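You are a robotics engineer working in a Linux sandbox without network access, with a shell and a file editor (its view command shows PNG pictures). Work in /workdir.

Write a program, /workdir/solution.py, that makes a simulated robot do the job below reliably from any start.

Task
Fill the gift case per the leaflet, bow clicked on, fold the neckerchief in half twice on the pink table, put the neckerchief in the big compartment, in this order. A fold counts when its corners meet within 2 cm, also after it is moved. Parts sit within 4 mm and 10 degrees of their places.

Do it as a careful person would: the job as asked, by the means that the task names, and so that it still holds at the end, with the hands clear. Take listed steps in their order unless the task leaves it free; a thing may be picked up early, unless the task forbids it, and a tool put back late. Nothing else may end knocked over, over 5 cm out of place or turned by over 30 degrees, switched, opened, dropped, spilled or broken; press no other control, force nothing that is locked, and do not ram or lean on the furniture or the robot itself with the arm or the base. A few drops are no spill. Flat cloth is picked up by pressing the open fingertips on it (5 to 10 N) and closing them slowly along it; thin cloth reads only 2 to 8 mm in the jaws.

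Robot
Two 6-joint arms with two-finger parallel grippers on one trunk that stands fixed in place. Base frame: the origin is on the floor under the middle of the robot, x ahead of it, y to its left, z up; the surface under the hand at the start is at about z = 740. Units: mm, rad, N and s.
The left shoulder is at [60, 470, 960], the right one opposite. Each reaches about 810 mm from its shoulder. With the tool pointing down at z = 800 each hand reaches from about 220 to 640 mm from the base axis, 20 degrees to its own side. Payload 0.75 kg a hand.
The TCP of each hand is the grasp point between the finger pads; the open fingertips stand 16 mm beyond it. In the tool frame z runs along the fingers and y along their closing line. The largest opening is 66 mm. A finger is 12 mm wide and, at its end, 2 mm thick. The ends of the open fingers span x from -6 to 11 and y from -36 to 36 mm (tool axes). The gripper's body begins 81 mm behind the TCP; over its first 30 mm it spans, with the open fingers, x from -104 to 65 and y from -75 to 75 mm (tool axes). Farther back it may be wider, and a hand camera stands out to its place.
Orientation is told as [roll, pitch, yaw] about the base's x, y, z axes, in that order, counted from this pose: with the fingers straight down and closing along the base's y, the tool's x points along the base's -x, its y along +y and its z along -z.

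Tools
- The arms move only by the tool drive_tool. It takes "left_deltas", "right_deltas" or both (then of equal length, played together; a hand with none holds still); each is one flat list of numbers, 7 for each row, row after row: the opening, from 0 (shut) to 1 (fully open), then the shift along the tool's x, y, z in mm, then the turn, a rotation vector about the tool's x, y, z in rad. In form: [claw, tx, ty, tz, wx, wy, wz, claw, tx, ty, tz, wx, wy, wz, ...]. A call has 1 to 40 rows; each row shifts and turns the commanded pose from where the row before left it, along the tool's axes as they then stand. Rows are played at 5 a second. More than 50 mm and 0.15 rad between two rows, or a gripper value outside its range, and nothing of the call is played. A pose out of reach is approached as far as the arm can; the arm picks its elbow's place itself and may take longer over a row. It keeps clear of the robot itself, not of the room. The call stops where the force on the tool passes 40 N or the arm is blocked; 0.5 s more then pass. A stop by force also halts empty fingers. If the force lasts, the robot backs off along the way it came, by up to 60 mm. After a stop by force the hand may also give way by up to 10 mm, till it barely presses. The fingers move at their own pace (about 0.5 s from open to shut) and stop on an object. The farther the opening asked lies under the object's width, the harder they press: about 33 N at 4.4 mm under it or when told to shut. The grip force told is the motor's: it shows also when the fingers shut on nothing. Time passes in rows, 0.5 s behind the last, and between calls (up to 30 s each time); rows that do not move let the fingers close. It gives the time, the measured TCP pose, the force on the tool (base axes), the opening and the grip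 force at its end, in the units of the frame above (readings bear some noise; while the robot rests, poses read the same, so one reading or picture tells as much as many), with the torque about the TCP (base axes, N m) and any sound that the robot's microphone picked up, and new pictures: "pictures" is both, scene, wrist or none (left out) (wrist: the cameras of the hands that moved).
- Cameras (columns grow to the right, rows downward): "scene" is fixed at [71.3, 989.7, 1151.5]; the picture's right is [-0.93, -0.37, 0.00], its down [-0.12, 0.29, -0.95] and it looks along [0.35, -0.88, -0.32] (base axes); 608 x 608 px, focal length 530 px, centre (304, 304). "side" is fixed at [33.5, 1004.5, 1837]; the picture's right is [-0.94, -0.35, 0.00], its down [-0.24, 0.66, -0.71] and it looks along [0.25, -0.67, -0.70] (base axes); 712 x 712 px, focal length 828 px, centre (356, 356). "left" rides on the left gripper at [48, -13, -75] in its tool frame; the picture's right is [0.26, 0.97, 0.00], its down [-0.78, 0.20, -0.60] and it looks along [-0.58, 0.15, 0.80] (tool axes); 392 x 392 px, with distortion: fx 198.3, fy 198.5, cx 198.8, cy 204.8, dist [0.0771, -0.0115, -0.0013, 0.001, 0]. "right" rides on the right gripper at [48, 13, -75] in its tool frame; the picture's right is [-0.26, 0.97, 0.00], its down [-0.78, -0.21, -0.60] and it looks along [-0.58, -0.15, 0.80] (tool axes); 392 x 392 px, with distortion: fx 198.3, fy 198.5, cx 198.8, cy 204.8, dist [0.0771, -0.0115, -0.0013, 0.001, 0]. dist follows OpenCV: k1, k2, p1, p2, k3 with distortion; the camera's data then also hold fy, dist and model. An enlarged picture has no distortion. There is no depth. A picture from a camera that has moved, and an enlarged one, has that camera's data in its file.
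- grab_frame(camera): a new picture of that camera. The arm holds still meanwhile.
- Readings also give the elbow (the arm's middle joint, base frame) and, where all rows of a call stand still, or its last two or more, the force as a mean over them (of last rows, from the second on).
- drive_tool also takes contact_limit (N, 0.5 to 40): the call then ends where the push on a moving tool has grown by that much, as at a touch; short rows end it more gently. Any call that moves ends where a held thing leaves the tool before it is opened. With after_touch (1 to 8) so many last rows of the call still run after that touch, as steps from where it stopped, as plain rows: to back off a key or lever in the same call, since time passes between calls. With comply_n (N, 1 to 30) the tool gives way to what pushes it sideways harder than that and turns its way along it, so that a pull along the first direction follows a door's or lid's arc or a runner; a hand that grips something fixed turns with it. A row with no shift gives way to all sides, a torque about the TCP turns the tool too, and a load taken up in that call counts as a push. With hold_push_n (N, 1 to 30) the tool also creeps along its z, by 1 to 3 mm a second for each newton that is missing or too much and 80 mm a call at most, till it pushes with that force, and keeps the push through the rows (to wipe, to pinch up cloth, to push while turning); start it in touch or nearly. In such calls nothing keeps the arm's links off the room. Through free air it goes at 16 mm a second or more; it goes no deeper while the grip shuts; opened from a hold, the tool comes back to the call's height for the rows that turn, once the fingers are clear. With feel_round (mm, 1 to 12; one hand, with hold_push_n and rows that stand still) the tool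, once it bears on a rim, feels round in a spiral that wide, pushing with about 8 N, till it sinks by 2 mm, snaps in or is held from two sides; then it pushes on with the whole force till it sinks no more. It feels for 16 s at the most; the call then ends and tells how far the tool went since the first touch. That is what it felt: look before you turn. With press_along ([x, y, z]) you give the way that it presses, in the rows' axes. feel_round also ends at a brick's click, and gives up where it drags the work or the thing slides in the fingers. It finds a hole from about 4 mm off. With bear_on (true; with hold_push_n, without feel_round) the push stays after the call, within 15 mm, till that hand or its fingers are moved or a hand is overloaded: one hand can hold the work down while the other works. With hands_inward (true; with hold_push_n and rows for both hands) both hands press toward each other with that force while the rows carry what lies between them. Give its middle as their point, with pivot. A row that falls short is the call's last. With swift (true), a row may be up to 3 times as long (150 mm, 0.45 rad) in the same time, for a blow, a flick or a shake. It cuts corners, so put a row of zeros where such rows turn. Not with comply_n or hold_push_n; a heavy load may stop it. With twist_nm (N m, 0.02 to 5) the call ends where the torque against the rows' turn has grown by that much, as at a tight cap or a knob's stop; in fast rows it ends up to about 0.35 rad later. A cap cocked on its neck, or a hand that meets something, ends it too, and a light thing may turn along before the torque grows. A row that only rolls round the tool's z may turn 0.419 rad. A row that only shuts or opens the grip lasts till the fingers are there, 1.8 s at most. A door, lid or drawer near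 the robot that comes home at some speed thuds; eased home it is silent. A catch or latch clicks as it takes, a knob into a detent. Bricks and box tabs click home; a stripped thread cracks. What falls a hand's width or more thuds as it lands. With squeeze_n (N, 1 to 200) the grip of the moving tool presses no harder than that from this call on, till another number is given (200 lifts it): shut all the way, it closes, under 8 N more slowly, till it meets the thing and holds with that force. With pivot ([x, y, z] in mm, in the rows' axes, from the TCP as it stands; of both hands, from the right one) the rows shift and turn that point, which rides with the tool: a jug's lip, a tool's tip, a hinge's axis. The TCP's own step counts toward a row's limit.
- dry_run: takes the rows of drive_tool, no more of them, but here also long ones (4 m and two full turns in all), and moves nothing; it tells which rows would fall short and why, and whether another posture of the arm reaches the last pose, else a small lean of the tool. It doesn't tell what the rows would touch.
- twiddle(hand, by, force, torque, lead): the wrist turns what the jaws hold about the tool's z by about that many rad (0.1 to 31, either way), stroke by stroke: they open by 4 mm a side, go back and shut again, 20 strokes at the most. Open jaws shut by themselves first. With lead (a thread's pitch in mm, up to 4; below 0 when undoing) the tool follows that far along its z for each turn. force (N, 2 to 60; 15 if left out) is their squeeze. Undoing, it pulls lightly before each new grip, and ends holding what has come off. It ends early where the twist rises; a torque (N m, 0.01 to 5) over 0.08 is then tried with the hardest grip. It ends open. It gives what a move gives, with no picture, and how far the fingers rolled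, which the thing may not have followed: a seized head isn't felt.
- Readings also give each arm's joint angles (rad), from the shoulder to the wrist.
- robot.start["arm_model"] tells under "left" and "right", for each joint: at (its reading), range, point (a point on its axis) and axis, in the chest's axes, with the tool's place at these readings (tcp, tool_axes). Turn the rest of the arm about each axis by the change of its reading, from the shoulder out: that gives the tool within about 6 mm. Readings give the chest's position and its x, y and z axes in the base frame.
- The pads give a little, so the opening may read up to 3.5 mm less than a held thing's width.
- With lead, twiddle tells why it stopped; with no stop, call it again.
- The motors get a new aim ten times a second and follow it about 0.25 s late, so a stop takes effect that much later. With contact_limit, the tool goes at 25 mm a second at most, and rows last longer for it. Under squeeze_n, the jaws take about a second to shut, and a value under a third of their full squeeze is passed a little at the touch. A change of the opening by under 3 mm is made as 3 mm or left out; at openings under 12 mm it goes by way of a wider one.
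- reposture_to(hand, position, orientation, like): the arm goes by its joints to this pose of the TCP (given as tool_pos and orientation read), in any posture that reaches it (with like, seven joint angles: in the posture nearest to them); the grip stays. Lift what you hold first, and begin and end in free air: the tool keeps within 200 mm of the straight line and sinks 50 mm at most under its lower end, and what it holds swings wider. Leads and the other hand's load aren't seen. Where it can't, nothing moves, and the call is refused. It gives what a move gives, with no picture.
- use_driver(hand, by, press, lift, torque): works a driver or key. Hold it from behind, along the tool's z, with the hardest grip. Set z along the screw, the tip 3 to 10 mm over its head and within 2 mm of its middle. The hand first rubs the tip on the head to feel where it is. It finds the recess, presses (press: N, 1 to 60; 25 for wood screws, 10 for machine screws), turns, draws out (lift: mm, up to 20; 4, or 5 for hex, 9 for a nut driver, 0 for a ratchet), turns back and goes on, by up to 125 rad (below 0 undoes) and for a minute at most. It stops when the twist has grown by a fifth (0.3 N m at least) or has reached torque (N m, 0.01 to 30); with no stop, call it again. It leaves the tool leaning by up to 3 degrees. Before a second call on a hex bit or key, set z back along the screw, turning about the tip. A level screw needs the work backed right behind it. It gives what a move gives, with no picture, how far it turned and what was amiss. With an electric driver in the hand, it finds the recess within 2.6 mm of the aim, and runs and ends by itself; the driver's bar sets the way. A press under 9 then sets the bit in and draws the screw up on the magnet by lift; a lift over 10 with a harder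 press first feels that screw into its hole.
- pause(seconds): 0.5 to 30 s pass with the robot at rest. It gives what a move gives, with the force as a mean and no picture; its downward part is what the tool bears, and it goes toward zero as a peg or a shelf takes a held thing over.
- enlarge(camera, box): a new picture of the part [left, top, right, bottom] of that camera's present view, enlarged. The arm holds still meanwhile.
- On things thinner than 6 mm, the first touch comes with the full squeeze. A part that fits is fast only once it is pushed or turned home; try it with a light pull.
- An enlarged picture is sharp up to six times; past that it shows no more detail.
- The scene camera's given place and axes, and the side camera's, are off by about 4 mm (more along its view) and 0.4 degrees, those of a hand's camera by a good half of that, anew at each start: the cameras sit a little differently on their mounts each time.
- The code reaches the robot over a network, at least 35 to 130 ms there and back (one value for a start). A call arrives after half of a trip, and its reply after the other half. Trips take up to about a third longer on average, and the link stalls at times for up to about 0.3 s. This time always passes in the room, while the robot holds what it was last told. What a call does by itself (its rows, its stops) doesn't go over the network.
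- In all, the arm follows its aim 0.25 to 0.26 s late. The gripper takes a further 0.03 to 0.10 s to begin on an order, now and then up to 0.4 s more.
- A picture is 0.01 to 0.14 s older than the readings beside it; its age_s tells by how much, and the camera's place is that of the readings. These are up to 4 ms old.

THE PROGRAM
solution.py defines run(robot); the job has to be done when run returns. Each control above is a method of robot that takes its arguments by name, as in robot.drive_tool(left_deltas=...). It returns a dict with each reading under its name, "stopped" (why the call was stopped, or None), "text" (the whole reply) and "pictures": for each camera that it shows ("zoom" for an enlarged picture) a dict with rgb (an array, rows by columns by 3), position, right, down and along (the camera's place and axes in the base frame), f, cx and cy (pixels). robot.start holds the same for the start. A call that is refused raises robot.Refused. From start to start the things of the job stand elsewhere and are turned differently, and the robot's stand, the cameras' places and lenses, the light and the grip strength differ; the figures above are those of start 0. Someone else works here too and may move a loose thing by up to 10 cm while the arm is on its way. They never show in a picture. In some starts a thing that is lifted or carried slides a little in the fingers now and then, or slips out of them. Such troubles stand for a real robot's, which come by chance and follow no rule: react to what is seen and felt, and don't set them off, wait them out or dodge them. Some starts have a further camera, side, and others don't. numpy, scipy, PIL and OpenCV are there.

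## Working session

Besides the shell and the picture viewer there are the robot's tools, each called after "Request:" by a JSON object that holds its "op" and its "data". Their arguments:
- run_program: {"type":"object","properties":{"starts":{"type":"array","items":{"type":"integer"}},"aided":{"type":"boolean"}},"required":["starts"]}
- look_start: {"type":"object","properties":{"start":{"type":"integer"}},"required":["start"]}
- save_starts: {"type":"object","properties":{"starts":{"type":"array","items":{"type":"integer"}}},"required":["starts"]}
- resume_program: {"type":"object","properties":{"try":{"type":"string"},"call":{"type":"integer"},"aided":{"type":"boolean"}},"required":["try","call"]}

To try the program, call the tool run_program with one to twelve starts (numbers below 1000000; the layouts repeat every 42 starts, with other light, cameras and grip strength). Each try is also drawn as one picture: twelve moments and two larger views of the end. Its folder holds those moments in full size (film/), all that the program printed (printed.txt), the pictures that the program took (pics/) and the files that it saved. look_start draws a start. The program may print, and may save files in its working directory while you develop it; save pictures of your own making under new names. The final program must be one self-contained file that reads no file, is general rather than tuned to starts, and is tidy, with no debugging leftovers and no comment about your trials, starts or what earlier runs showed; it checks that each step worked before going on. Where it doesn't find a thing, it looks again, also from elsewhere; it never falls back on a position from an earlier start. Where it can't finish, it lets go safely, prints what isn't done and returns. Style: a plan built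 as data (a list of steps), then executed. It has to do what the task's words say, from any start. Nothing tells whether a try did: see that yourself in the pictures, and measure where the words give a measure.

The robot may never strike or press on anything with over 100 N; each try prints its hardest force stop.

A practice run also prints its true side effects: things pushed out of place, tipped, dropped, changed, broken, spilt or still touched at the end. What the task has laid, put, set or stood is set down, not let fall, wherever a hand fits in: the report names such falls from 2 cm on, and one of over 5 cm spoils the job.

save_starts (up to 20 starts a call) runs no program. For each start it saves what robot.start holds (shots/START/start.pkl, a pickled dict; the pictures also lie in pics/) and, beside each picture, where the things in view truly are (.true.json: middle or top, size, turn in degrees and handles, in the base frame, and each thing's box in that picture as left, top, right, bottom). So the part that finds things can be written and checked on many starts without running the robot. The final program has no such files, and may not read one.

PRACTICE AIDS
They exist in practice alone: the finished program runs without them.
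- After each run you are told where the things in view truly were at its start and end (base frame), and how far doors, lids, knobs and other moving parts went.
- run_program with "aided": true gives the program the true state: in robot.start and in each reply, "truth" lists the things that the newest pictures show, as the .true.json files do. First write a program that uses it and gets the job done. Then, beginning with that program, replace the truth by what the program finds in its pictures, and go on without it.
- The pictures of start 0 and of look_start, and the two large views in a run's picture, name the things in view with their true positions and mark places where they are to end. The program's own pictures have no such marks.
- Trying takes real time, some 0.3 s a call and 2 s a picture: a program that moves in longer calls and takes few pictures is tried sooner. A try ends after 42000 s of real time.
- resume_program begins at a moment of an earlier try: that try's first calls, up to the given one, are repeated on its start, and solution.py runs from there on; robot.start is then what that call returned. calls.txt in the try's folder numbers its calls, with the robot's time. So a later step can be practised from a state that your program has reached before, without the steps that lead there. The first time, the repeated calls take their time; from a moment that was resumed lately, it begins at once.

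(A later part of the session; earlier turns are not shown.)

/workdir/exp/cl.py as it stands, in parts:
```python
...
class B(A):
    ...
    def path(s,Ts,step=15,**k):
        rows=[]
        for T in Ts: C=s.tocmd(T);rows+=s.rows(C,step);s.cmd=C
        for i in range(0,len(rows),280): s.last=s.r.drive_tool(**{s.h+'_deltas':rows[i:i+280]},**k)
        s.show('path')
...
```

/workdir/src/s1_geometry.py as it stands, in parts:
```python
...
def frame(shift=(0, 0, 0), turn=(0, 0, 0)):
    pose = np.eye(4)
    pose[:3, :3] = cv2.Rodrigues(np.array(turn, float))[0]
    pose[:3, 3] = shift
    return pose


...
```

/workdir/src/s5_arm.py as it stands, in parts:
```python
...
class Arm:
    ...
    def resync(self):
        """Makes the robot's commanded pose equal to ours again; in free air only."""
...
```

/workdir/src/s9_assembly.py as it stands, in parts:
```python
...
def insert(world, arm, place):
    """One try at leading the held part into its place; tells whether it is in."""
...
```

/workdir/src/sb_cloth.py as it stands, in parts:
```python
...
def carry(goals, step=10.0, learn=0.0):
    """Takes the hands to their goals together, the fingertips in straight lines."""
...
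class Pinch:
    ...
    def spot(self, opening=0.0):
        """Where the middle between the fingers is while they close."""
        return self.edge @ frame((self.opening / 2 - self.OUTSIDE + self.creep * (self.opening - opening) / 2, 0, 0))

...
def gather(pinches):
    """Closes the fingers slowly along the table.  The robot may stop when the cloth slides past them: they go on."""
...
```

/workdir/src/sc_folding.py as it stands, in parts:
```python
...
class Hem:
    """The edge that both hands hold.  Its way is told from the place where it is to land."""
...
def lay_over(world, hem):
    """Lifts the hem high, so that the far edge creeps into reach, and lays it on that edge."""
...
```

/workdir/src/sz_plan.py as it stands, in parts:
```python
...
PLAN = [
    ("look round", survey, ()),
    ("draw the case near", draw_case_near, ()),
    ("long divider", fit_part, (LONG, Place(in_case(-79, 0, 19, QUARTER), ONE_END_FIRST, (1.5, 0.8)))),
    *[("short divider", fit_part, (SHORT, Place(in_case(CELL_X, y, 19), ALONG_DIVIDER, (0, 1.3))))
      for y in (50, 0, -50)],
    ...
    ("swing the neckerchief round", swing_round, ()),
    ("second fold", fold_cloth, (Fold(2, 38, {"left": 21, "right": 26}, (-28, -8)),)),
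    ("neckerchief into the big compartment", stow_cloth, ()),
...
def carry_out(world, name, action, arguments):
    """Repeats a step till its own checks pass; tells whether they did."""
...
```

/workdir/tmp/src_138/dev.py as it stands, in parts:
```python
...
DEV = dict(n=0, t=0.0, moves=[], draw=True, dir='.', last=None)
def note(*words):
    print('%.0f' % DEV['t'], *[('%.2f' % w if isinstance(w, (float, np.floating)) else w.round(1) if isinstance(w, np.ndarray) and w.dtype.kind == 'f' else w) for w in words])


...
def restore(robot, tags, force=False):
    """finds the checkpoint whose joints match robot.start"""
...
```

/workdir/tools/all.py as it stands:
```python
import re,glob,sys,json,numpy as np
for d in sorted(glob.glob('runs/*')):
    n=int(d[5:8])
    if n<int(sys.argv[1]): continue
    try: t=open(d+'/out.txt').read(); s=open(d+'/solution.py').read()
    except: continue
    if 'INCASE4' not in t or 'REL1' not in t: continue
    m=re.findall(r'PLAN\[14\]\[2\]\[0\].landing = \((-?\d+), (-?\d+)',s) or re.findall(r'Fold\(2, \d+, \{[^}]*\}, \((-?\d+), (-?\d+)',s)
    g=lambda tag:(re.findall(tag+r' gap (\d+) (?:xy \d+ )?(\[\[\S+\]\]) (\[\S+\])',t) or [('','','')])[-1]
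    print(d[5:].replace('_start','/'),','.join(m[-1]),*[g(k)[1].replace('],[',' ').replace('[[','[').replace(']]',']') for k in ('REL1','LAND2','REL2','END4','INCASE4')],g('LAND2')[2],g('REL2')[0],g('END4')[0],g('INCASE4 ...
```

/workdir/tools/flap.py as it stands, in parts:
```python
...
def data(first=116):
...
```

```bash
cd /workdir; cat tmp/step.py; echo ----; cat tmp/reland.py; echo ---; cat tools/stat.py; python3 tools/stat.py 116
```

```text
def zoom(world, tag, p, r=55):
    for cam in world.fixed_cameras[-1:]:
        v = world.picture(cam, np.array([p + r * np.array(s) for s in itertools.product((-.6, .6), repeat=3)]))
        if v: DEV['k'] = DEV.get('k', 0) + 1; cv2.imwrite('z%02d_%s.jpg' % (DEV['k'], tag), np.clip(v.rgb[..., ::-1], 0, 255).astype(np.uint8))
def main(robot):
    DEV.update(draw=False, checkpoints=False, shots=False)
    v = VARS[variant()]
    world, pinches = restore(robot, v.get('run', '128_start110') + '/cp_press1', True)
    left = world.arms['left']
    for a in world.arms.values(): a.grip = 0; a.resync()
    hem = Hem(world, PLAN[12][2][0], {p.arm: p for p in pinches})
    def go(*a):
        hem.go(*a); note('GO', a[:3], ints(apply(inv(hem.place), true(world))[:, ::2]))
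        DEV['k'] = DEV.get('k', 0) + 1; cv2.imwrite('z%02d.jpg' % DEV['k'], robot.grab_frame(camera='left')['pictures']['left']['rgb'][:250, :320, ::-1])
    x, y = hem.fold.landing
    hem.go(0, 40, 210)
    hem.place = hem.place @ frame((130, 40, 0))
    for behind, height in ((60, 174), (90, 168)):
        hem.aim(behind); hem.go(-177, 0, height)
    for p in v['a']: go(p[0], 0, p[1], 8, 0.5)
    hem.aim(25)
    for p in v['b']: go(p[0], y, p[1], 8, 0.7)
    go(x, y, 3.7)
    release(hem.hands, 7)
    hem_result(world, "REL", hem)
    park(world, left); zoom(world, 'end', apply(hem.place, (-80, 80, 0)), 150)
VARS = [dict(a=[(-110, 152), (-60, 120)], b=[(-25, 72), (-11, 35)]), dict(a=[(-110, 135), (-60, 100)], b=[(-25, 54), (-11, 24)])]
----
def main(robot):
    DEV.update(draw=False, checkpoints=False, shots=True)
    world, pinches = restore(robot, RUN + '/cp_press1', force=True)
    for a in world.arms.values():
        a.grip = 0; a.resync()
    fold = PLAN[12][2][0]
    go = Hem.go
    def spy(self, x, y, z, *a):
        go(self, x, y, z, *a)
        c = true(world); note('AT', x, z, ints(apply(inv(self.place), c)), [a.tool.opening for a in self.hands]); shot(world, 'at%d' % z, np.r_[c + 30, c - 30, c - (200, 0, 0)])
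    Hem.go = spy
    lay_over(world, Hem(world, fold, {p.arm: p for p in pinches}))
RUN = '128_start110'
---
import re,glob,sys,json,numpy as np,itertools
first=int(sys.argv[1]); last=int(sys.argv[2]) if len(sys.argv)>2 else 999
rows=[]
for d in sorted(glob.glob('runs/*')):
    n=int(d[5:8])
    if n<first or n>last: continue
    try: t=open(d+'/out.txt').read(); s=open(d+'/solution.py').read()
    except: continue
    if 'RESTORED' in t: continue
    m=re.findall(r'PLAN\[14\]\[2\]\[0\].landing = \((-?\d+), (-?\d+)',s) or re.findall(r'Fold\(2, \d+, \{[^}]*\}, \((-?\d+), (-?\d+)',s)
    if not m: continue
    r={'d':d[5:],'land':np.array(m[-1],int)}
    for tag,a,b in re.findall(r'\d+ (\S+) gap \d+ (?:xy \d+ )?(\[\[\S+\]\]) (\[\S+\])',t):
        a=np.array(json.loads(a))
        if len(a)==3: r.setdefault(re.sub(r'[\d_.]','',tag).replace('STROKE','END'),(a,np.array(json.loads(b))))
    if 'REL' in r and abs(r['REL'][0]).max()<60: rows.append(r)
def gap(a,k=3,side=False):
    c=np.r_[a,[[0,0,0]]][:,:k]
    return max(np.linalg.norm(c[i]-c[j]) for i,j in ([(0,1),(1,2),(2,3),(3,0)] if side else itertools.combinations(range(4),2)))
print(len(rows),[(r['d'][:3],*r['land'].tolist()) for r in rows[::6]])
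for tag in ('REL','END','INCASE'):
    R=[r for r in rows if tag in r and (tag=='REL' or 'END' not in r or r['END'][1][0]-r['REL'][1][0]<20)]
    if not R: continue
    A=lambda x,y:np.array([r[tag][0]+np.outer([0,1,1],[*((x,y)-r['land']),0]) for r in R])
    best=min((np.mean([gap(a)**4 for a in A(x,y)]),x,y) for x in range(-45,0) for y in range(-20,5))
    a=A(*best[1:])
    print(tag,len(R),'best landing',best[1:],'mean',a.mean(0).round().tolist(),'sd',a.std(0).round().tolist())
    print('  3D',sorted(int(round(gap(b))) for b in a)); print('  >20: 3D %d xy %d side3D %d'%(sum(gap(b)>20 for b in a),sum(gap(b,2)>20 for b in a),sum(gap(b,3,True)>20 for b in a)))
for r in rows:
    sh=np.outer([0,1,1],[*((-29,-10)-r['land']),0])
    if any(gap(r[t][0]+sh)>18.5 for t in ('END','INCASE') if t in r):
        t=open('runs/'+r['d']+'/out.txt').read()
        print(r['d'],r['land'],re.findall(r'(?:REL1|END1) gap \d+ (?:xy \d+ )?(\S+)',t)[-1:],*[k+str(r[k][0].tolist()).replace(' ','') for k in ('LAND','REL','END','INCASE') if k in r])
36 [('116', -26, -9), ('125', -28, -8), ('128', -28, -8), ('137', -28, -8), ('149', -28, -8), ('150', -28, -8)]
REL 36 best landing (-23, -6) mean [[-1.0, 5.0, 4.0], [4.0, 4.0, 7.0], [-5.0, 0.0, 11.0]] sd [[3.0, 12.0, 4.0], [7.0, 6.0, 5.0], [7.0, 5.0, 4.0]]
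  3D [10, 11, 11, 11, 11, 12, 12, 12, 12, 12, 13, 13, 14, 14, 14, 14, 15, 17, 17, 17, 18, 18, 18, 18, 19, 20, 20, 20, 21, 21, 21, 23, 27, 39, 43, 54]
  >20: 3D 10 xy 6 side3D 9
END 36 best landing (-28, -2) mean [[-1.0, 5.0, 2.0], [1.0, 8.0, 2.0], [-4.0, 5.0, 6.0]] sd [[4.0, 13.0, 2.0], [6.0, 6.0, 2.0], [7.0, 5.0, 2.0]]
  3D [8, 9, 9, 10, 10, 11, 11, 12, 12, 13, 13, 13, 13, 14, 14, 14, 14, 14, 15, 15, 16, 16, 16, 16, 17, 17, 18, 20, 20, 20, 20, 23, 23, 26, 47, 51]
  >20: 3D 8 xy 6 side3D 7
INCASE 36 best landing (-32, -3) mean [[-0.0, 2.0, 1.0], [-1.0, 5.0, 3.0], [-2.0, 4.0, 6.0]] sd [[3.0, 12.0, 2.0], [6.0, 6.0, 3.0], [7.0, 5.0, 3.0]]
  3D [8, 8, 8, 10, 10, 11, 11, 11, 11, 12, 12, 12, 12, 13, 13, 13, 14, 14, 15, 15, 15, 15, 16, 16, 17, 17, 17, 17, 18, 18, 20, 21, 22, 24, 44, 51]
  >20: 3D 5 xy 5 side3D 5
116_start1 [-26  -9] ['[[-10,-10,17],[0,4,4]]'] LAND[[-2,12,17],[-12,1,21],[-17,0,17]] REL[[2,14,12],[1,-1,8],[-10,0,11]] END[[3,17,5],[1,-2,2],[-2,1,7]] INCASE[[4,14,4],[3,-3,1],[3,0,6]]
116_start18 [-26  -9] ['[[-6,-3,3],[3,7,0]]'] LAND[[3,7,3],[-10,2,28],[-14,-3,26]] REL[[4,7,3],[9,2,7],[3,-4,13]] END[[3,7,3],[10,2,3],[15,4,2]] INCASE[[2,6,1],[15,2,4],[24,5,3]]
125_start97 [-28  -8] ['[[-49,-4,1],[-23,3,5]]'] LAND[[-8,51,1],[-22,5,14],[-39,2,2]] REL[[-8,53,1],[-6,9,5],[-29,3,3]] END[[-10,50,1],[-6,10,4],[-23,2,4]] INCASE[[-2,51,1],[-8,10,3],[-9,6,12]]
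128_start106 [-28  -8] ['[[0,-4,8],[0,5,2]]'] LAND[[1,-1,6],[-8,-4,23],[-15,-7,25]] REL[[-1,-1,6],[-2,-3,12],[-9,-7,13]] END[[2,6,4],[3,1,7],[-9,-7,8]] INCASE[[1,3,4],[1,-3,8],[-8,-9,9]]
128_start110 [-28  -8] ['[[-48,-1,12],[3,7,6]]'] LAND[[-4,38,14],[-12,1,22],[-22,-2,20]] REL[[-5,41,13],[-7,-3,11],[-18,-3,19]] END[[-3,46,7],[-8,-5,0],[-14,-6,6]] INCASE[[-2,42,11],[-5,-5,0],[-3,2,1]]
137_start105 [-28  -8] ['[[-8,-5,1],[-6,6,6]]'] LAND[[3,10,0],[-9,5,15],[-14,-1,21]] REL[[3,11,0],[-5,-1,0],[-11,-4,12]] END[[3,12,0],[-2,-2,0],[-9,-2,8]] INCASE[[2,9,0],[0,-4,0],[-6,-8,7]]
149_start1 [-28  -8] ['[[8,-8,0],[3,7,3]]'] LAND[[-4,-5,0],[-20,-6,25],[-22,-9,26]] REL[[-4,-5,0],[-9,-8,3],[-15,-11,11]] END[[-1,-4,0],[-9,-9,1],[-14,-12,3]] INCASE[[-1,-6,0],[-4,-10,1],[-7,-11,2]]
150_start132 [-28  -8] ['[[-2,-6,7],[1,4,0]]'] LAND[[-3,2,6],[-8,15,29],[-16,-3,24]] REL[[-2,1,4],[7,14,5],[0,-2,11]] END[[-3,0,1],[7,15,2],[2,0,7]] INCASE[[-1,-1,0],[15,15,3],[12,0,6]]
151_start155 [-28  -8] ['[[6,-11,5],[4,5,1]]'] LAND[[-7,-6,4],[-3,4,33],[-12,2,24]] REL[[-7,-6,3],[12,5,1],[-1,1,3]] END[[-7,-7,2],[12,5,1],[0,2,3]] INCASE[[-5,-10,0],[15,0,1],[5,-3,2]]
```

```bash
cd /workdir; cat > tools/reg2.py <<'E'
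import sys; sys.path.insert(0,'tools')
import numpy as np, itertools
from flap import data
np.set_printoptions(precision=1,suppress=True,linewidth=200)
R=[r for r in data(int(sys.argv[1])) if len(r['INCASE4']) and abs(r['END4']).max()<35]
def gap(a):
    c=np.r_[a,[[0,0,0]]]; return max(np.linalg.norm(c[i]-c[j]) for i,j in itertools.combinations(range(4),2))
print(len(R))
for r in R:
    s=lambda k:str(r[k].tolist()).replace(' ','').replace('],[',' ').strip('[]')
    print('%-8s'%r['d'][5:].replace('_start','/'),'U',s('UPr2'),'| L',s('LAND2'),'| E',s('END4'),'| I',s('INCASE4'),'| %d %d'%(gap(r['END4']),gap(r['INCASE4'])))
for a,b in (('LAND2','REL2'),('REL2','END4'),('END4','FLAT4'),('FLAT4','INCASE4')):
    d=np.array([r[b]-r[a] for r in R]); print(a,b,d.mean(0).ravel(),d.std(0).ravel())
for k in ('LAND2','REL2','END4','FLAT4','INCASE4'):
    d=np.array([r[k] for r in R]); print(k,d.mean(0).ravel(),d.std(0).ravel())
E
python3 tools/reg2.py 116
```

```text
32
116/1    U 0,-21,15 -2,-23,10 | L -2,12,17 -12,1,21 -17,0,17 | E 3,17,5 1,-2,2 -2,1,7 | I 4,14,4 3,-3,1 3,0,6 | 19 17
116/17   U -1,-21,16 -4,-23,10 | L 2,8,0 -12,2,23 -15,2,23 | E 2,11,0 3,0,4 3,4,6 | I 4,1,0 5,-1,3 8,2,5 | 11 9
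116/18   U -8,-26,18 -4,-22,17 | L 3,7,3 -10,2,28 -14,-3,26 | E 3,7,3 10,2,3 15,4,2 | I 2,6,1 15,2,4 24,5,3 | 15 24
116/25   U 1,-28,25 -4,-27,18 | L -5,1,11 -6,-3,29 -12,0,27 | E -7,-8,0 6,-6,1 3,-2,2 | I -10,-7,0 6,-6,1 10,-1,1 | 13 20
116/6    U -2,-24,19 -2,-23,17 | L -6,-6,9 -10,-8,24 -10,-6,25 | E -6,-8,1 1,-10,2 -6,-10,4 | I -4,-10,1 11,-10,1 7,-8,4 | 12 15
116/63   U -5,-18,24 -2,-23,11 | L -4,-5,5 -12,1,29 -19,-7,19 | E -3,-4,0 5,0,5 -5,-7,3 | I -1,-8,0 9,0,7 3,-6,7 | 12 14
125/100  U -1,-19,18 -4,-22,13 | L -2,-1,7 -12,5,25 -17,-2,21 | E 0,1,1 -1,7,4 -1,-1,5 | I 1,0,1 1,7,6 4,1,7 | 8 9
125/86   U -1,-5,17 -1,-19,5 | L -4,1,8 -13,16,23 -21,4,15 | E -1,0,1 4,13,2 -10,2,3 | I -2,-4,0 -1,8,1 -3,-2,3 | 17 12
125/92   U -7,-21,15 -6,-22,8 | L -1,2,1 -13,1,19 -21,-1,15 | E 0,2,1 -6,0,2 -12,-2,7 | I 0,0,1 -3,-1,2 -6,-3,4 | 14 7
125/96   U -3,-20,16 -2,-17,5 | L 4,1,5 -8,8,26 -16,7,16 | E 3,0,3 10,5,4 0,6,11 | I 3,-3,1 8,2,4 4,2,7 | 12 9
128/103  U -6,-26,16 -4,-24,14 | L -2,-2,3 -11,-1,24 -22,-4,23 | E -2,-3,1 3,-1,1 -3,-3,3 | I -1,-4,1 5,-2,2 3,-2,4 | 6 6
128/104  U -3,-16,28 -4,-26,21 | L -2,2,6 -8,6,31 -16,-1,24 | E -2,3,4 7,8,1 -4,1,3 | I 0,1,4 10,6,1 3,2,5 | 13 11
128/106  U -5,-25,16 -6,-25,15 | L 1,-1,6 -8,-4,23 -15,-7,25 | E 2,6,4 3,1,7 -9,-7,8 | I 1,3,4 1,-3,8 -8,-9,9 | 17 15
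128/89   U 0,-24,18 -1,-22,14 | L -3,6,5 -12,-3,20 -17,-1,24 | E -4,7,2 -6,-6,0 -4,-4,4 | I -3,6,1 0,-7,0 3,-3,3 | 13 13
128/97   U -6,-23,17 -6,-24,16 | L 2,6,5 -12,4,26 -17,-3,24 | E 3,5,0 4,2,5 0,-2,6 | I 2,1,0 6,1,5 4,-3,6 | 9 7
137/105  U 4,-18,15 -2,-24,13 | L 3,10,0 -9,5,15 -14,-1,21 | E 3,12,0 -2,-2,0 -9,-2,8 | I 2,9,0 0,-4,0 -6,-8,7 | 20 20
137/114  U 0,-21,17 -1,-22,16 | L -1,10,6 -13,3,23 -14,1,24 | E 0,11,2 4,3,0 4,1,9 | I 1,8,2 8,2,0 11,4,12 | 12 16
137/88   U -1,-18,17 -2,-22,10 | L 0,1,1 -14,4,21 -16,-1,21 | E 0,1,0 -2,1,1 -9,-1,5 | I 1,-1,1 2,-1,1 -5,-5,4 | 10 8
137/98   U -2,-22,16 -3,-21,10 | L -3,-9,8 -16,-8,17 -18,-5,15 | E -6,-11,3 -4,-10,4 -9,-8,10 | I -3,-12,1 3,-12,4 3,-7,8 | 15 13
137/99   U -2,-22,18 -3,-22,11 | L -1,1,1 -12,1,21 -19,1,18 | E -1,2,1 -4,-4,4 -14,-2,9 | I 0,0,1 0,-8,0 -9,-6,8 | 16 13
146/34   U 0,-26,17 -2,-21,17 | L 4,11,1 -17,0,24 -15,8,25 | E 3,13,0 2,2,1 -3,2,4 | I 4,10,-1 4,-2,0 0,-2,2 | 13 13
150/0    U -4,-23,16 -4,-24,15 | L 3,3,6 -9,0,21 -12,-4,23 | E 3,1,2 0,-2,3 0,-2,8 | I 1,-2,1 -3,-6,2 0,-4,11 | 8 11
150/132  U -1,-7,22 -5,-25,12 | L -3,2,6 -8,15,29 -16,-3,24 | E -3,0,1 7,15,2 2,0,7 | I -1,-1,0 15,15,3 12,0,6 | 18 22
150/143  U -3,-20,17 -6,-23,12 | L 6,15,11 -12,5,24 -16,1,23 | E 8,12,5 2,5,1 8,3,4 | I 7,7,4 2,5,6 10,5,6 | 15 12
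150/144  U -5,-23,17 -7,-25,14 | L -4,-6,10 -15,-3,22 -16,-10,20 | E -6,-11,0 -6,-3,3 -4,-7,4 | I -1,-13,0 0,-4,5 1,-9,11 | 12 14
150/149  U -4,-19,0 -1,-14,0 | L -3,-4,3 -26,1,13 -22,5,12 | E -4,-5,0 8,0,12 0,2,8 | I -4,-7,0 9,-5,12 5,0,8 | 17 17
150/150  U -1,-17,18 -2,-21,12 | L -1,7,3 -16,2,22 -19,0,20 | E -1,9,3 -2,-1,0 -8,1,7 | I -1,4,0 1,-1,6 -3,2,6 | 11 8
151/132  U -2,-15,13 -3,-26,10 | L -3,4,6 -20,4,21 -23,-6,20 | E -2,1,4 -8,3,3 -5,-3,5 | I -1,0,4 -7,4,2 0,-2,5 | 9 9
151/154  U -7,-24,16 -8,-26,9 | L 4,4,2 -20,10,23 -25,4,18 | E 2,2,3 12,9,1 10,9,9 | I 4,-1,1 11,9,0 11,9,12 | 16 18
151/155  U -2,-15,30 -4,-19,22 | L -7,-6,4 -3,4,33 -12,2,24 | E -7,-7,2 12,5,1 0,2,3 | I -5,-10,0 15,0,1 5,-3,2 | 22 22
151/157  U -3,-2,12 -5,-21,10 | L 6,5,1 -14,18,20 -17,-1,20 | E 5,6,1 1,14,2 -8,2,6 | I 5,3,1 2,10,2 -2,-1,4 | 15 11
151/35   U -3,-16,22 0,-20,1 | L -1,3,3 -10,6,26 -22,4,15 | E 0,3,2 8,2,1 -1,3,5 | I -2,0,2 3,1,2 3,6,1 | 9 7
LAND2 REL2 [  0.4   0.2  -1.1  11.8  -1.3 -16.5   8.4  -1.2 -10.1] [1.1 1.2 1.8 5.3 2.2 7.2 4.9 1.9 5.9]
REL2 END4 [-0.2 -0.4 -2.3  2.7 -0.1 -4.3  6.1  1.5 -5. ] [1.4 2.5 2.8 7.5 1.4 5.4 7.8 2.1 4.5]
END4 FLAT4 [ 0.3 -0.5 -0.2 -0.3 -0.9 -0.1 -0.6 -0.8  0.2] [0.9 1.  0.9 0.9 1.3 0.8 1.  1.  1.2]
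FLAT4 INCASE4 [ 0.2 -2.2 -0.4  2.5 -0.8  0.4  6.1  0.  -0.2] [1.6 1.7 1.2 3.3 1.6 1.5 2.9 2.  2.1]
LAND2 [ -0.6   2.6   5.1 -12.3   2.9  23.3 -17.   -0.8  20.8] [3.4 5.7 3.7 4.4 5.9 4.3 3.5 4.1 3.8]
REL2 [-0.2  2.8  4.  -0.5  1.6  6.8 -8.7 -2.1 10.8] [3.1 6.2 3.3 7.3 6.  5.7 6.6 4.1 4.2]
END4 [-0.5  2.3  1.7  2.2  1.6  2.6 -2.5 -0.6  5.8] [3.7 7.1 1.5 5.4 5.9 2.4 6.3 4.1 2.4]
FLAT4 [-0.2  1.9  1.5  1.9  0.7  2.5 -3.2 -1.5  6. ] [3.9 6.7 1.8 5.5 6.3 2.4 6.5 4.1 2.7]
INCASE4 [ 0.1 -0.3  1.1  4.4 -0.1  2.9  3.  -1.4  5.8] [3.3 6.4 1.4 5.4 5.9 2.8 6.7 4.5 2.9]
```

```bash
cd /workdir; grep -n "0.15 if\|for squeeze" src/sb_cloth.py; python3 tools/all.py 100 2>&1 | cut -c1-200 | tail -80
```

```text
131:    return not arm.grip and arm.tool.opening > (0.15 if arm.squeeze > 1 else 1.3)
145:            for squeeze in (16, 15):  # eased in two steps: fingers that are still closing miss the first
100/0 -23,-8 [5,-6,7 -6,5,8] [-1,-3,7 -6,-1,14 -19,-5,15] [-1,-2,0 -5,0,2 -18,-7,6] [0,-3,0 -3,0,2 -12,-6,6] [1,-6,0 -2,-4,2 -9,-7,7] [-3,0] 21 15 13
100/1 -23,-8 [-8,-5,9 2,4,1] [-2,0,1 -11,6,25 -16,5,19] [-2,-1,1 0,11,5 -6,5,8] [-3,-1,1 1,12,3 -4,3,6] [-2,-3,0 4,10,2 1,1,4] [-2,-6] 13 14 14
100/11 -23,-8 [-1,-5,6 1,6,8] [-2,0,6 -11,-4,26 -11,-4,27] [-1,1,5 -3,-8,12 -4,-8,12] [-1,-1,0 -1,-10,5 0,-7,6] [-1,-3,0 -2,-10,5 1,-7,5] [-2,-1] 15 11 11
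100/16 -23,-8 [3,-7,0 0,6,4] [-6,-8,3 -9,5,19 -10,-5,18] [-6,-9,2 3,-3,2 -2,-6,5] [-5,-10,2 5,-2,2 4,-2,11] [-6,-11,3 5,-2,2 5,0,17] [-3,1] 11 15 21
100/27 -23,-8 [7,-6,13 3,4,1] [-2,-5,12 -3,-9,25 -11,-9,22] [-2,-6,12 3,-10,15 -8,-9,15] [0,-6,0 4,-11,1 -5,-9,3] [0,-9,3 4,-10,5 -2,-9,7] [-4,5] 20 12 12
100/29 -23,-8 [-5,-3,1 -3,7,15] [0,4,1 -11,11,21 -17,-1,14] [1,6,0 1,9,3 -7,-3,6] [0,5,0 1,8,3 -6,-1,7] [1,5,0 4,9,3 1,0,5] [-4,-4] 15 12 10
105/46 -23,-8 [3,-5,5 4,7,6] [-2,-2,5 -5,4,30 -9,1,26] [-1,-2,5 12,2,5 -1,-2,8] [-2,-2,3 13,3,3 -1,-2,8] [0,-5,2 15,-6,2 1,-7,8] [-4,0] 15 16 16
105/56 -23,-8 [8,-8,3 2,7,0] [-2,-7,5 -5,3,25 -8,-5,23] [-2,-6,0 7,1,2 1,-6,7] [-2,-8,0 7,3,1 1,-7,3] [0,-10,0 9,1,1 6,-8,2] [-6,1] 11 14 14
105/58 -23,-8 [1,-4,0 3,8,2] [0,-4,1 -1,4,24 -7,1,21] [0,-4,0 10,2,2 4,0,5] [-1,-6,0 12,4,2 0,-3,4] [0,-9,0 13,2,2 4,-5,4] [-9,-3] 12 16 17
105/63 -23,-8 [-1,-12,9 8,6,4] [-7,0,3 -5,5,20 -16,6,14] [-7,-1,3 9,1,7 -3,5,8] [-7,0,3 10,4,6 -4,5,12] [-7,-1,4 12,4,6 2,6,10] [-5,-5] 17 18 20
109/2 -26,-9 [12,-10,0 9,7,0] [-5,-10,3 -30,1,14 -22,1,13] [-5,-10,0 -12,5,12 -14,3,5] [-5,-11,0 -6,0,10 -14,1,5] [-6,-12,0 -7,-3,9 -12,2,6] [-1,5] 20 16 16
109/25 -26,-9 [0,-8,10 0,4,7] [2,4,7 1,8,34 -14,-1,20] [2,3,3 19,6,2 -3,-2,3] [2,3,1 19,9,1 0,-3,3] [1,0,1 17,4,2 2,-6,4] [-7,-4] 23 22 18
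109/9 -26,-9 [-6,-2,2 -2,6,1] [2,6,2 -11,5,20 -20,-1,24] [2,6,0 -1,5,4 -6,-3,11] [2,6,0 0,4,4 -1,-3,5] [6,6,0 5,7,1 15,1,2] [-6,-5] 16 11 15
116/1 -26,-9 [-10,-10,17 0,4,4] [-2,12,17 -12,1,21 -17,0,17] [2,14,12 1,-1,8 -10,0,11] [3,17,5 1,-2,2 -2,1,7] [4,14,4 3,-3,1 3,0,6] [-4,-6] 19 19 17
116/17 -26,-9 [-7,-3,1 2,6,3] [2,8,0 -12,2,23 -15,2,23] [2,8,0 1,1,8 -4,0,9] [2,11,0 3,0,4 3,4,6] [4,1,0 5,-1,3 8,2,5] [-4,-4] 13 11 10
116/18 -26,-9 [-6,-3,3 3,7,0] [3,7,3 -10,2,28 -14,-3,26] [4,7,3 9,2,7 3,-4,13] [3,7,3 10,2,3 15,4,2] [2,6,1 15,2,4 24,5,3] [-6,-2] 14 15 25
116/25 -26,-9 [-2,-10,12 3,7,5] [-5,1,11 -6,-3,29 -12,0,27] [-4,-1,9 4,-6,10 -4,-5,11] [-7,-8,0 6,-6,1 3,-2,2] [-10,-7,0 6,-6,1 10,-1,1] [-2,0] 13 13 21
116/6 -26,-9 [5,-10,8 2,6,1] [-6,-6,9 -10,-8,24 -10,-6,25] [-5,-7,4 0,-9,4 -5,-8,8] [-6,-8,1 1,-10,2 -6,-10,4] [-4,-10,1 11,-10,1 7,-8,4] [-3,3] 12 12 15
116/63 -26,-9 [4,-9,7 3,2,4] [-4,-5,5 -12,1,29 -19,-7,19] [-3,-5,0 5,-1,6 -3,-8,4] [-3,-4,0 5,0,5 -5,-7,3] [-1,-8,0 9,0,7 3,-6,7] [0,1] 11 12 15
125/100 -28,-8 [0,-7,7 3,2,0] [-2,-1,7 -12,5,25 -17,-2,21] [-1,2,7 0,3,10 -7,-4,10] [0,1,1 -1,7,4 -1,-1,5] [1,0,1 1,7,6 4,1,7] [-5,0] 13 8 9
125/86 -28,-8 [-2,-10,12 5,3,5] [-4,1,8 -13,16,23 -21,4,15] [-3,4,10 1,14,13 -13,2,11] [-1,0,1 4,13,2 -10,2,3] [-2,-4,0 -1,8,1 -3,-2,3] [-3,-4] 19 18 12
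125/92 -28,-8 [-2,-4,1 1,6,8] [-1,2,1 -13,1,19 -21,-1,15] [-1,2,1 -8,-1,7 -17,-2,13] [0,2,1 -6,0,2 -12,-2,7] [0,0,1 -3,-1,2 -6,-3,4] [-4,-2] 21 14 8
125/96 -28,-8 [-1,-1,7 9,8,4] [4,1,5 -8,8,26 -16,7,16] [3,1,5 10,5,6 -6,5,12] [3,0,3 10,5,4 0,6,11] [3,-3,1 8,2,4 4,2,7] [-9,-6] 17 13 9
125/97 -28,-8 [-49,-4,1 -23,3,5] [-8,51,1 -22,5,14 -39,2,2] [-8,53,1 -6,9,5 -29,3,3] [-10,50,1 -6,10,4 -23,2,4] [-2,51,1 -8,10,3 -9,6,12] [-2,-6] 55 51 51
128/103 -28,-8 [-4,-2,3 0,9,10] [-2,-2,3 -11,-1,24 -22,-4,23] [-2,-3,1 1,-1,1 -12,-7,15] [-2,-3,1 3,-1,1 -3,-3,3] [-1,-4,1 5,-2,2 3,-2,4] [-1,-1] 20 7 6
128/104 -28,-8 [-4,-6,8 -10,5,1] [-2,2,6 -8,6,31 -16,-1,24] [-2,4,9 7,8,9 -7,2,17] [-2,3,4 7,8,1 -4,1,3] [0,1,4 10,6,1 3,2,5] [-2,-3] 18 12 12
128/106 -28,-8 [0,-4,8 0,5,2] [1,-1,6 -8,-4,23 -15,-7,25] [-1,-1,6 -2,-3,12 -9,-7,13] [2,6,4 3,1,7 -9,-7,8] [1,3,4 1,-3,8 -8,-9,9] [-5,0] 17 17 16
128/110 -28,-8 [-48,-1,12 3,7,6] [-4,38,14 -12,1,22 -22,-2,20] [-5,41,13 -7,-3,11 -18,-3,19] [-3,46,7 -8,-5,0 -14,-6,6] [-2,42,11 -5,-5,0 -3,2,1] [-2,-3] 47 53 48
128/89 -28,-8 [-5,-4,3 4,8,6] [-3,6,5 -12,-3,20 -17,-1,24] [-3,7,4 -5,-6,2 -9,-6,6] [-4,7,2 -6,-6,0 -4,-4,4] [-3,6,1 0,-7,0 3,-3,3] [-2,0] 14 14 13
128/97 -28,-8 [-5,-3,7 0,9,5] [2,6,5 -12,4,26 -17,-3,24] [2,6,3 3,2,9 -6,-4,14] [3,5,0 4,2,5 0,-2,6] [2,1,0 6,1,5 4,-3,6] [-5,-3] 17 9 8
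137/105 -28,-8 [-8,-5,1 -6,6,6] [3,10,0 -9,5,15 -14,-1,21] [3,11,0 -5,-1,0 -11,-4,12] [3,12,0 -2,-2,0 -9,-2,8] [2,9,0 0,-4,0 -6,-8,7] [-6,-3] 24 20 20
137/114 -28,-8 [-10,-3,6 -3,8,4] [-1,10,6 -13,3,23 -14,1,24] [0,11,3 3,5,1 -2,0,6] [0,11,2 4,3,0 4,1,9] [1,8,2 8,2,0 11,4,12] [-4,-4] 12 13 17
137/88 -28,-8 [-1,-3,1 2,7,2] [0,1,1 -14,4,21 -16,-1,21] [0,1,1 -3,2,5 -11,-2,10] [0,1,0 -2,1,1 -9,-1,5] [1,-1,1 2,-1,1 -5,-5,4] [-3,-2] 15 11 9
137/98 -28,-8 [8,-6,11 4,6,9] [-3,-9,8 -16,-8,17 -18,-5,15] [-3,-10,5 -5,-11,6 -12,-8,11] [-6,-11,3 -4,-10,4 -9,-8,10] [-3,-12,1 3,-12,4 3,-7,8] [-5,3] 18 16 13
137/99 -28,-8 [-4,-3,1 2,6,5] [-1,1,1 -12,1,21 -19,1,18] [0,1,0 -4,-5,5 -15,-4,7] [-1,2,1 -4,-4,4 -14,-2,9] [0,0,1 0,-8,0 -9,-6,8] [-4,-3] 18 17 13
146/34 -28,-8 [-10,-3,2 2,11,9] [4,11,1 -17,0,24 -15,8,25] [3,12,1 3,3,0 -3,4,6] [3,13,0 2,2,1 -3,2,4] [4,10,-1 4,-2,0 0,-2,2] [-2,-7] 12 13 13
147/76 -28,-8 [1,-9,1 4,1,3] [2,8,0 -29,5,11 -30,6,6] [2,9,0 -5,13,25 -12,5,13] [3,7,0 12,17,11 7,10,9] [5,5,0 17,14,11 12,6,12] [-7,-10] 29 24 25
149/0 -28,-8 [0,-5,9 5,4,3] [-3,-2,7 -2,12,21 -13,9,8] [-2,-1,9 9,12,2 -4,12,5] [-1,-3,0 6,13,0 -6,9,2] [0,-4,0 9,7,1 -1,7,2] [-3,-1] 18 18 14
149/1 -28,-8 [8,-8,0 3,7,3] [-4,-5,0 -20,-6,25 -22,-9,26] [-4,-5,0 -9,-8,3 -15,-11,11] [-1,-4,0 -9,-9,1 -14,-12,3] [-1,-6,0 -4,-10,1 -7,-11,2] [-3,-3] 21 19 13
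150/0 -28,-8 [-1,-3,6 2,6,5] [3,3,6 -9,0,21 -12,-4,23] [3,4,3 -1,-3,3 -6,-4,11] [3,1,2 0,-2,3 0,-2,8] [1,-2,1 -3,-6,2 0,-4,11] [-6,-2] 14 8 12
150/132 -28,-8 [-2,-6,7 1,4,0] [-3,2,6 -8,15,29 -16,-3,24] [-2,1,4 7,14,5 0,-2,11] [-3,0,1 7,15,2 2,0,7] [-1,-1,0 15,15,3 12,0,6] [-2,-2] 19 18 23
150/143 -28,-8 [-2,-3,8 -1,4,7] [6,15,11 -12,5,24 -16,1,23] [7,16,11 2,6,11 -3,-1,15] [8,12,5 2,5,1 8,3,4] [7,7,4 2,5,6 10,5,6] [-6,-6] 21 15 13
150/144 -28,-8 [9,-8,9 1,6,4] [-4,-6,10 -15,-3,22 -16,-10,20] [-2,-5,8 -7,0,13 -15,-9,16] [-6,-11,0 -6,-3,3 -4,-7,4] [-1,-13,0 0,-4,5 1,-9,11] [-1,2] 23 13 14
150/149 -28,-8 [4,-8,6 2,7,3] [-3,-4,3 -26,1,13 -22,5,12] [-3,-5,1 -11,1,15 -14,5,12] [-4,-5,0 8,0,12 0,2,8] [-4,-7,0 9,-5,12 5,0,8] [-3,-1] 19 18 18
150/150 -28,-8 [-5,-4,3 2,6,4] [-1,7,3 -16,2,22 -19,0,20] [0,7,3 -3,0,6 -10,0,11] [-1,9,3 -2,-1,0 -8,1,7] [-1,4,0 1,-1,6 -3,2,6] [-2,-2] 15 12 8
151/132 -28,-8 [-3,-5,7 0,6,5] [-3,4,6 -20,4,21 -23,-6,20] [-2,2,5 -8,4,3 -12,-6,5] [-2,1,4 -8,3,3 -5,-3,5] [-1,0,4 -7,4,2 0,-2,5] [0,-1] 14 9 10
151/154 -28,-8 [2,-5,1 -1,7,7] [4,4,2 -20,10,23 -25,4,18] [3,2,3 -28,9,29 -34,5,24] [2,2,3 12,9,1 10,9,9] [4,-1,1 11,9,0 11,9,12] [-3,-12] 42 16 19
151/155 -28,-8 [6,-11,5 4,5,1] [-7,-6,4 -3,4,33 -12,2,24] [-7,-6,3 12,5,1 -1,1,3] [-7,-7,2 12,5,1 0,2,3] [-5,-10,0 15,0,1 5,-3,2] [-4,0] 22 23 22
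151/157 -28,-8 [-6,1,0 -3,9,8] [6,5,1 -14,18,20 -17,-1,20] [5,5,1 0,14,2 -9,1,10] [5,6,1 1,14,2 -8,2,6] [5,3,1 2,10,2 -2,-1,4] [-7,-2] 18 15 12
151/35 -28,-8 [-2,-8,5 3,3,3] [-1,3,3 -10,6,26 -22,4,15] [-1,4,3 6,2,2 -10,3,7] [0,3,2 8,2,1 -1,3,5] [-2,0,2 3,1,2 3,6,1] [-3,-4] 17 10 8
```

```bash
cd /workdir; ls shots | tr '\n' ' '; ls shots/10 shots/10/pics; grep -n "def pull_case" -A62 src/s9_assembly.py
```

```text
0 1 10 11 12 13 14 15 16 17 18 19 2 20 21 22 23 24 25 26 27 28 29 3 30 31 4 5 6 7 8 9 shots/10:
pics
start.pkl

shots/10/pics:
000_left.json
000_left.png
000_left.true.json
000_right.json
000_right.png
000_right.true.json
000_scene.json
000_scene.png
000_scene.true.json
000_side.json
000_side.png
000_side.true.json
331:def pull_case(world, arm, handle, length):
332-    """Pulls the case outwards by a point of its wall, as far as there is room; tells whether there was any."""
333-    case, room = world.case.pose(), Room(world, arm, [world.case, *(p for p in world.parts if p.place)], alone=True)
334-    hull, grasp = surface_points(CASE, 15) + 10 * UP, hand_at(handle + 22 * UP, -arm.sign * QUARTER * (not handle[1]))
335-    pulls = [unit(handle) * part for part in np.arange(18, length, 6)]
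336-    pulls = list(itertools.takewhile(lambda pull: room.gap(apply(case, hull + pull)) > 7, pulls))
337-    if not pulls or not arm.reaches(case @ grasp) or room.gap(apply(case @ grasp, finger_points(24))) < 4:
338-        return False
339-    make_way(world, arm)
340-    arm.grip = 24
341-    travel(world, arm, raised(case @ grasp, 30))
342-    arm.settle(raised(case @ grasp, 20), 2.0)
343-    arm.move(case @ grasp)
344-    arm.set_grip(0, squeeze_n=30)
345-    arm.move(case @ frame(pulls[-1]) @ inv(case) @ arm.pose(), step=4)
346-    world.case.anchor = world.case.anchor @ frame(pulls[-1])
347-    arm.set_grip(18)
348-    arm.move(raised(arm.pose(), 60))
349-    world.track(world.case, world.pictures(arm, around(world.case, 20)), on_table(4, 0.03))
350-    note("PULLED", pulls[-1], inv(case) @ world.case.pose()[:, 3], np.degrees(heading(world.case.pose()[:, 0])))  # DEV
351-    return True
352-
353-
354-def draw_case_near(world):
355-    """While the clip is at the very end of the arm's reach, pulls the case nearer by a corner or by its near wall."""
356-    card = next(part for part in world.parts if part.kind is GREETING)
357-    arm = min(world.arms.values(), key=lambda arm: distance(arm, card.pose()))
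358-    for _ in range(6):
359-        case = world.case.pose()
360-        excess = min(norm((apply(case, (PIN_X, CLIP_Y, 0)) - arm.tool.mount.pose()[:3, 3])[:2]) - 655, 31)
361-        if not (pull_case(world, arm, np.array([-112, 103.5 * arm.sign, 0]), excess)
362-                or pull_case(world, arm, np.array([-138.5, 0, 0]), min(excess, case[0, 3] - 345))):
363-            return
```

```bash
cd /workdir; grep -E "^(first fold|second fold|neckerchief|swing)" runs/{09,1}*/out.txt | sed 's/runs.//; s/.out.txt//' | sort | uniq -c | cut -c1-120; cat > tmp/p1.py <<'E'
def main(robot):
    DEV.update(draw=False, checkpoints=False, shots=False)
    world, pinches = restore(robot, '151_start153/cp_press1')
    gather(pinches)
    carry({pinch.arm: pinch.spot() @ frame((0, -3 * pinch.arm.sign, 28)) @ pinch.hand for pinch in pinches}, 5)
    for pinch in pinches:
        if not pinch.arm.in_step:
            pinch.arm.resync()
    note("TEST", [(pinch.arm.tool.opening, pinch.arm.squeeze) for pinch in pinches])
    lay_over(world, Hem(world, PLAN[12][2][0], {p.arm: p for p in pinches}))
    for k, (name, f, a) in list(enumerate(PLAN))[12:]:
        note('STEP', name)
        if not carry_out(world, name, f, a): return note('FAILED', name)
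E
sed -i 's/(-28, -8)/(-30, -8)/' src/sz_plan.py; sh tools/b.sh < tmp/p1.py
```

```text
      1 099_start0:second fold: the arm was stopped
      1 099_start11:first fold: the neckerchief does not lie folded in half
      1 099_start16:first fold: the neckerchief has slipped out
      1 099_start16:first fold: the neckerchief is not to be seen
      2 099_start27:second fold: an edge of the neckerchief is hidden
      1 105_start67:second fold: a corner of the neckerchief is not to be seen
      5 105_start67:second fold: the neckerchief does not lie folded in half
      1 109_start17:first fold: the fingers get no hold of the neckerchief
      2 109_start17:second fold: the arm was stopped
      1 109_start17:second fold: the fingers get no hold of the neckerchief
      1 109_start18:first fold: a corner of the neckerchief is not to be seen
      2 109_start18:first fold: the fingers get no hold of the neckerchief
      1 109_start25:second fold: the fingers get no hold of the neckerchief
      1 109_start2:first fold: the fingers get no hold of the neckerchief
      2 109_start6:second fold: the arm was stopped
      1 109_start6:second fold: the fingers get no hold of the neckerchief
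      1 109_start9:neckerchief clear of the walls: it lay against a wall
      1 109_start9:neckerchief into the big compartment: the fingers get no hold of the neckerchief
      2 129_start110:first fold: a corner of the neckerchief is not to be seen
      1 137_start87:second fold: a corner of the neckerchief is not to be seen
      5 137_start87:second fold: the neckerchief does not lie folded in half
      7 151_start153:first fold: the neckerchief does not lie spread out
      1 151_start153:first fold: the neckerchief has slipped out
```

View /workdir/shots/10/pics/000_side.png

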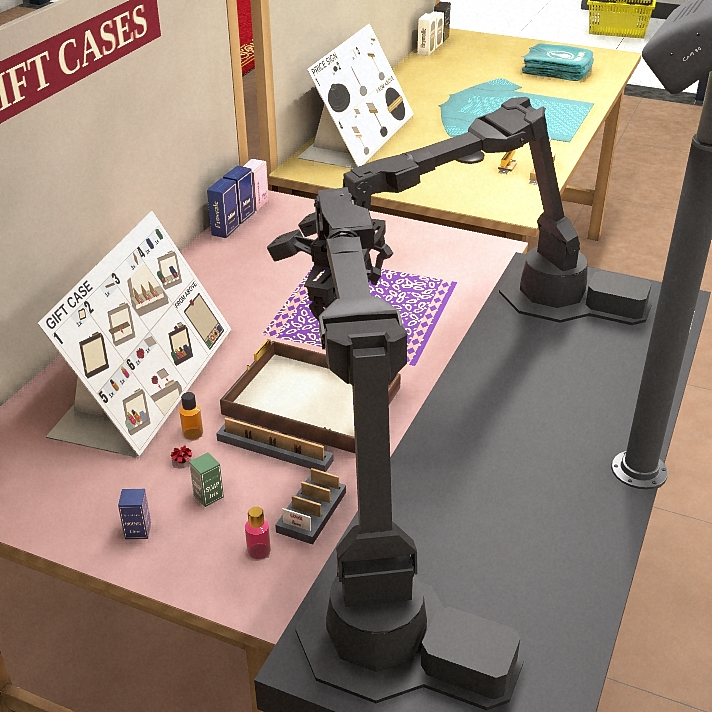

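Request:
{"op": "resume_program", "data": {"try": "151_start153", "call": 390, "aided": true}}

```text
start 153: the program ran to its end; ended at 789 s after 186 calls; force stops 0; side effects: none; picture: runs/152_start153/film.png
truly, at the start (base frame, mm): long divider middle [415.0, 202.0, 765.0], turned 0.0 degrees; short divider middle [285.0, 333.0, 765.0], turned -90.0 degrees; short divider middle [285.0, 297.0, 765.0], turned -90.0 degrees; short divider middle [285.0, 261.0, 765.0], turned -90.0 degrees; greeting card middle [285.0, 369.0, 767.0], turned 0.0 degrees; soap box middle [454.0, 328.0, 779.0], turned -74.0 degrees; rose water bottle middle [389.0, 292.0, 785.0], turned -16.0 degrees; amber oil bottle middle [651.0, 403.0, 785.0], turned -20.0 degrees; incense box middle [608.0, 265.0, 779.0], turned -156.0 degrees; red bow middle [619.0, 174.0, 752.0], turned -64.0 degrees; neckerchief middle [431.0, -319.0, 740.0], its own corners [[225.0, -195.0, 740.0], [307.0, -525.0, 740.0], [637.0, -443.0, 740.0], [555.0, -113.0, 740.0]], 100% lying open; pink table top [580.0, -70.0, 740.0], turned -90.0 degrees; big compartment top [447.0, 45.0, 746.0], turned -90.0 degrees; gift case middle [415.0, 45.0, 765.0], turned -90.0 degrees
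truly, at the end (base frame, mm): long divider middle [321.0, 63.0, 765.0], turned -90.0 degrees; short divider middle [291.0, 13.0, 765.0], turned -90.0 degrees; short divider middle [291.0, 63.0, 765.0], turned -90.0 degrees; short divider middle [292.0, 113.0, 765.0], turned -91.0 degrees; greeting card middle [538.0, 1.0, 799.0], turned 90.0 degrees; soap box middle [293.0, 137.0, 785.0], turned 179.0 degrees; rose water bottle middle [291.0, 89.0, 791.0], turned -64.0 degrees; amber oil bottle middle [291.0, 38.0, 791.0], turned -78.0 degrees; incense box middle [292.0, -12.0, 785.0], turned 89.0 degrees; red bow middle [538.0, 62.0, 788.0], turned -90.0 degrees; neckerchief middle [421.0, 47.0, 750.0], its own corners [[351.0, -7.0, 749.0], [364.0, -25.0, 751.0], [348.0, -14.0, 750.0], [356.0, -16.0, 746.0]], 21% lying open; pink table top [580.0, -70.0, 740.0], turned -90.0 degrees; big compartment top [431.0, 62.0, 746.0], turned -90.0 degrees; gift case middle [400.0, 62.0, 765.0], turned -90.0 degrees
```

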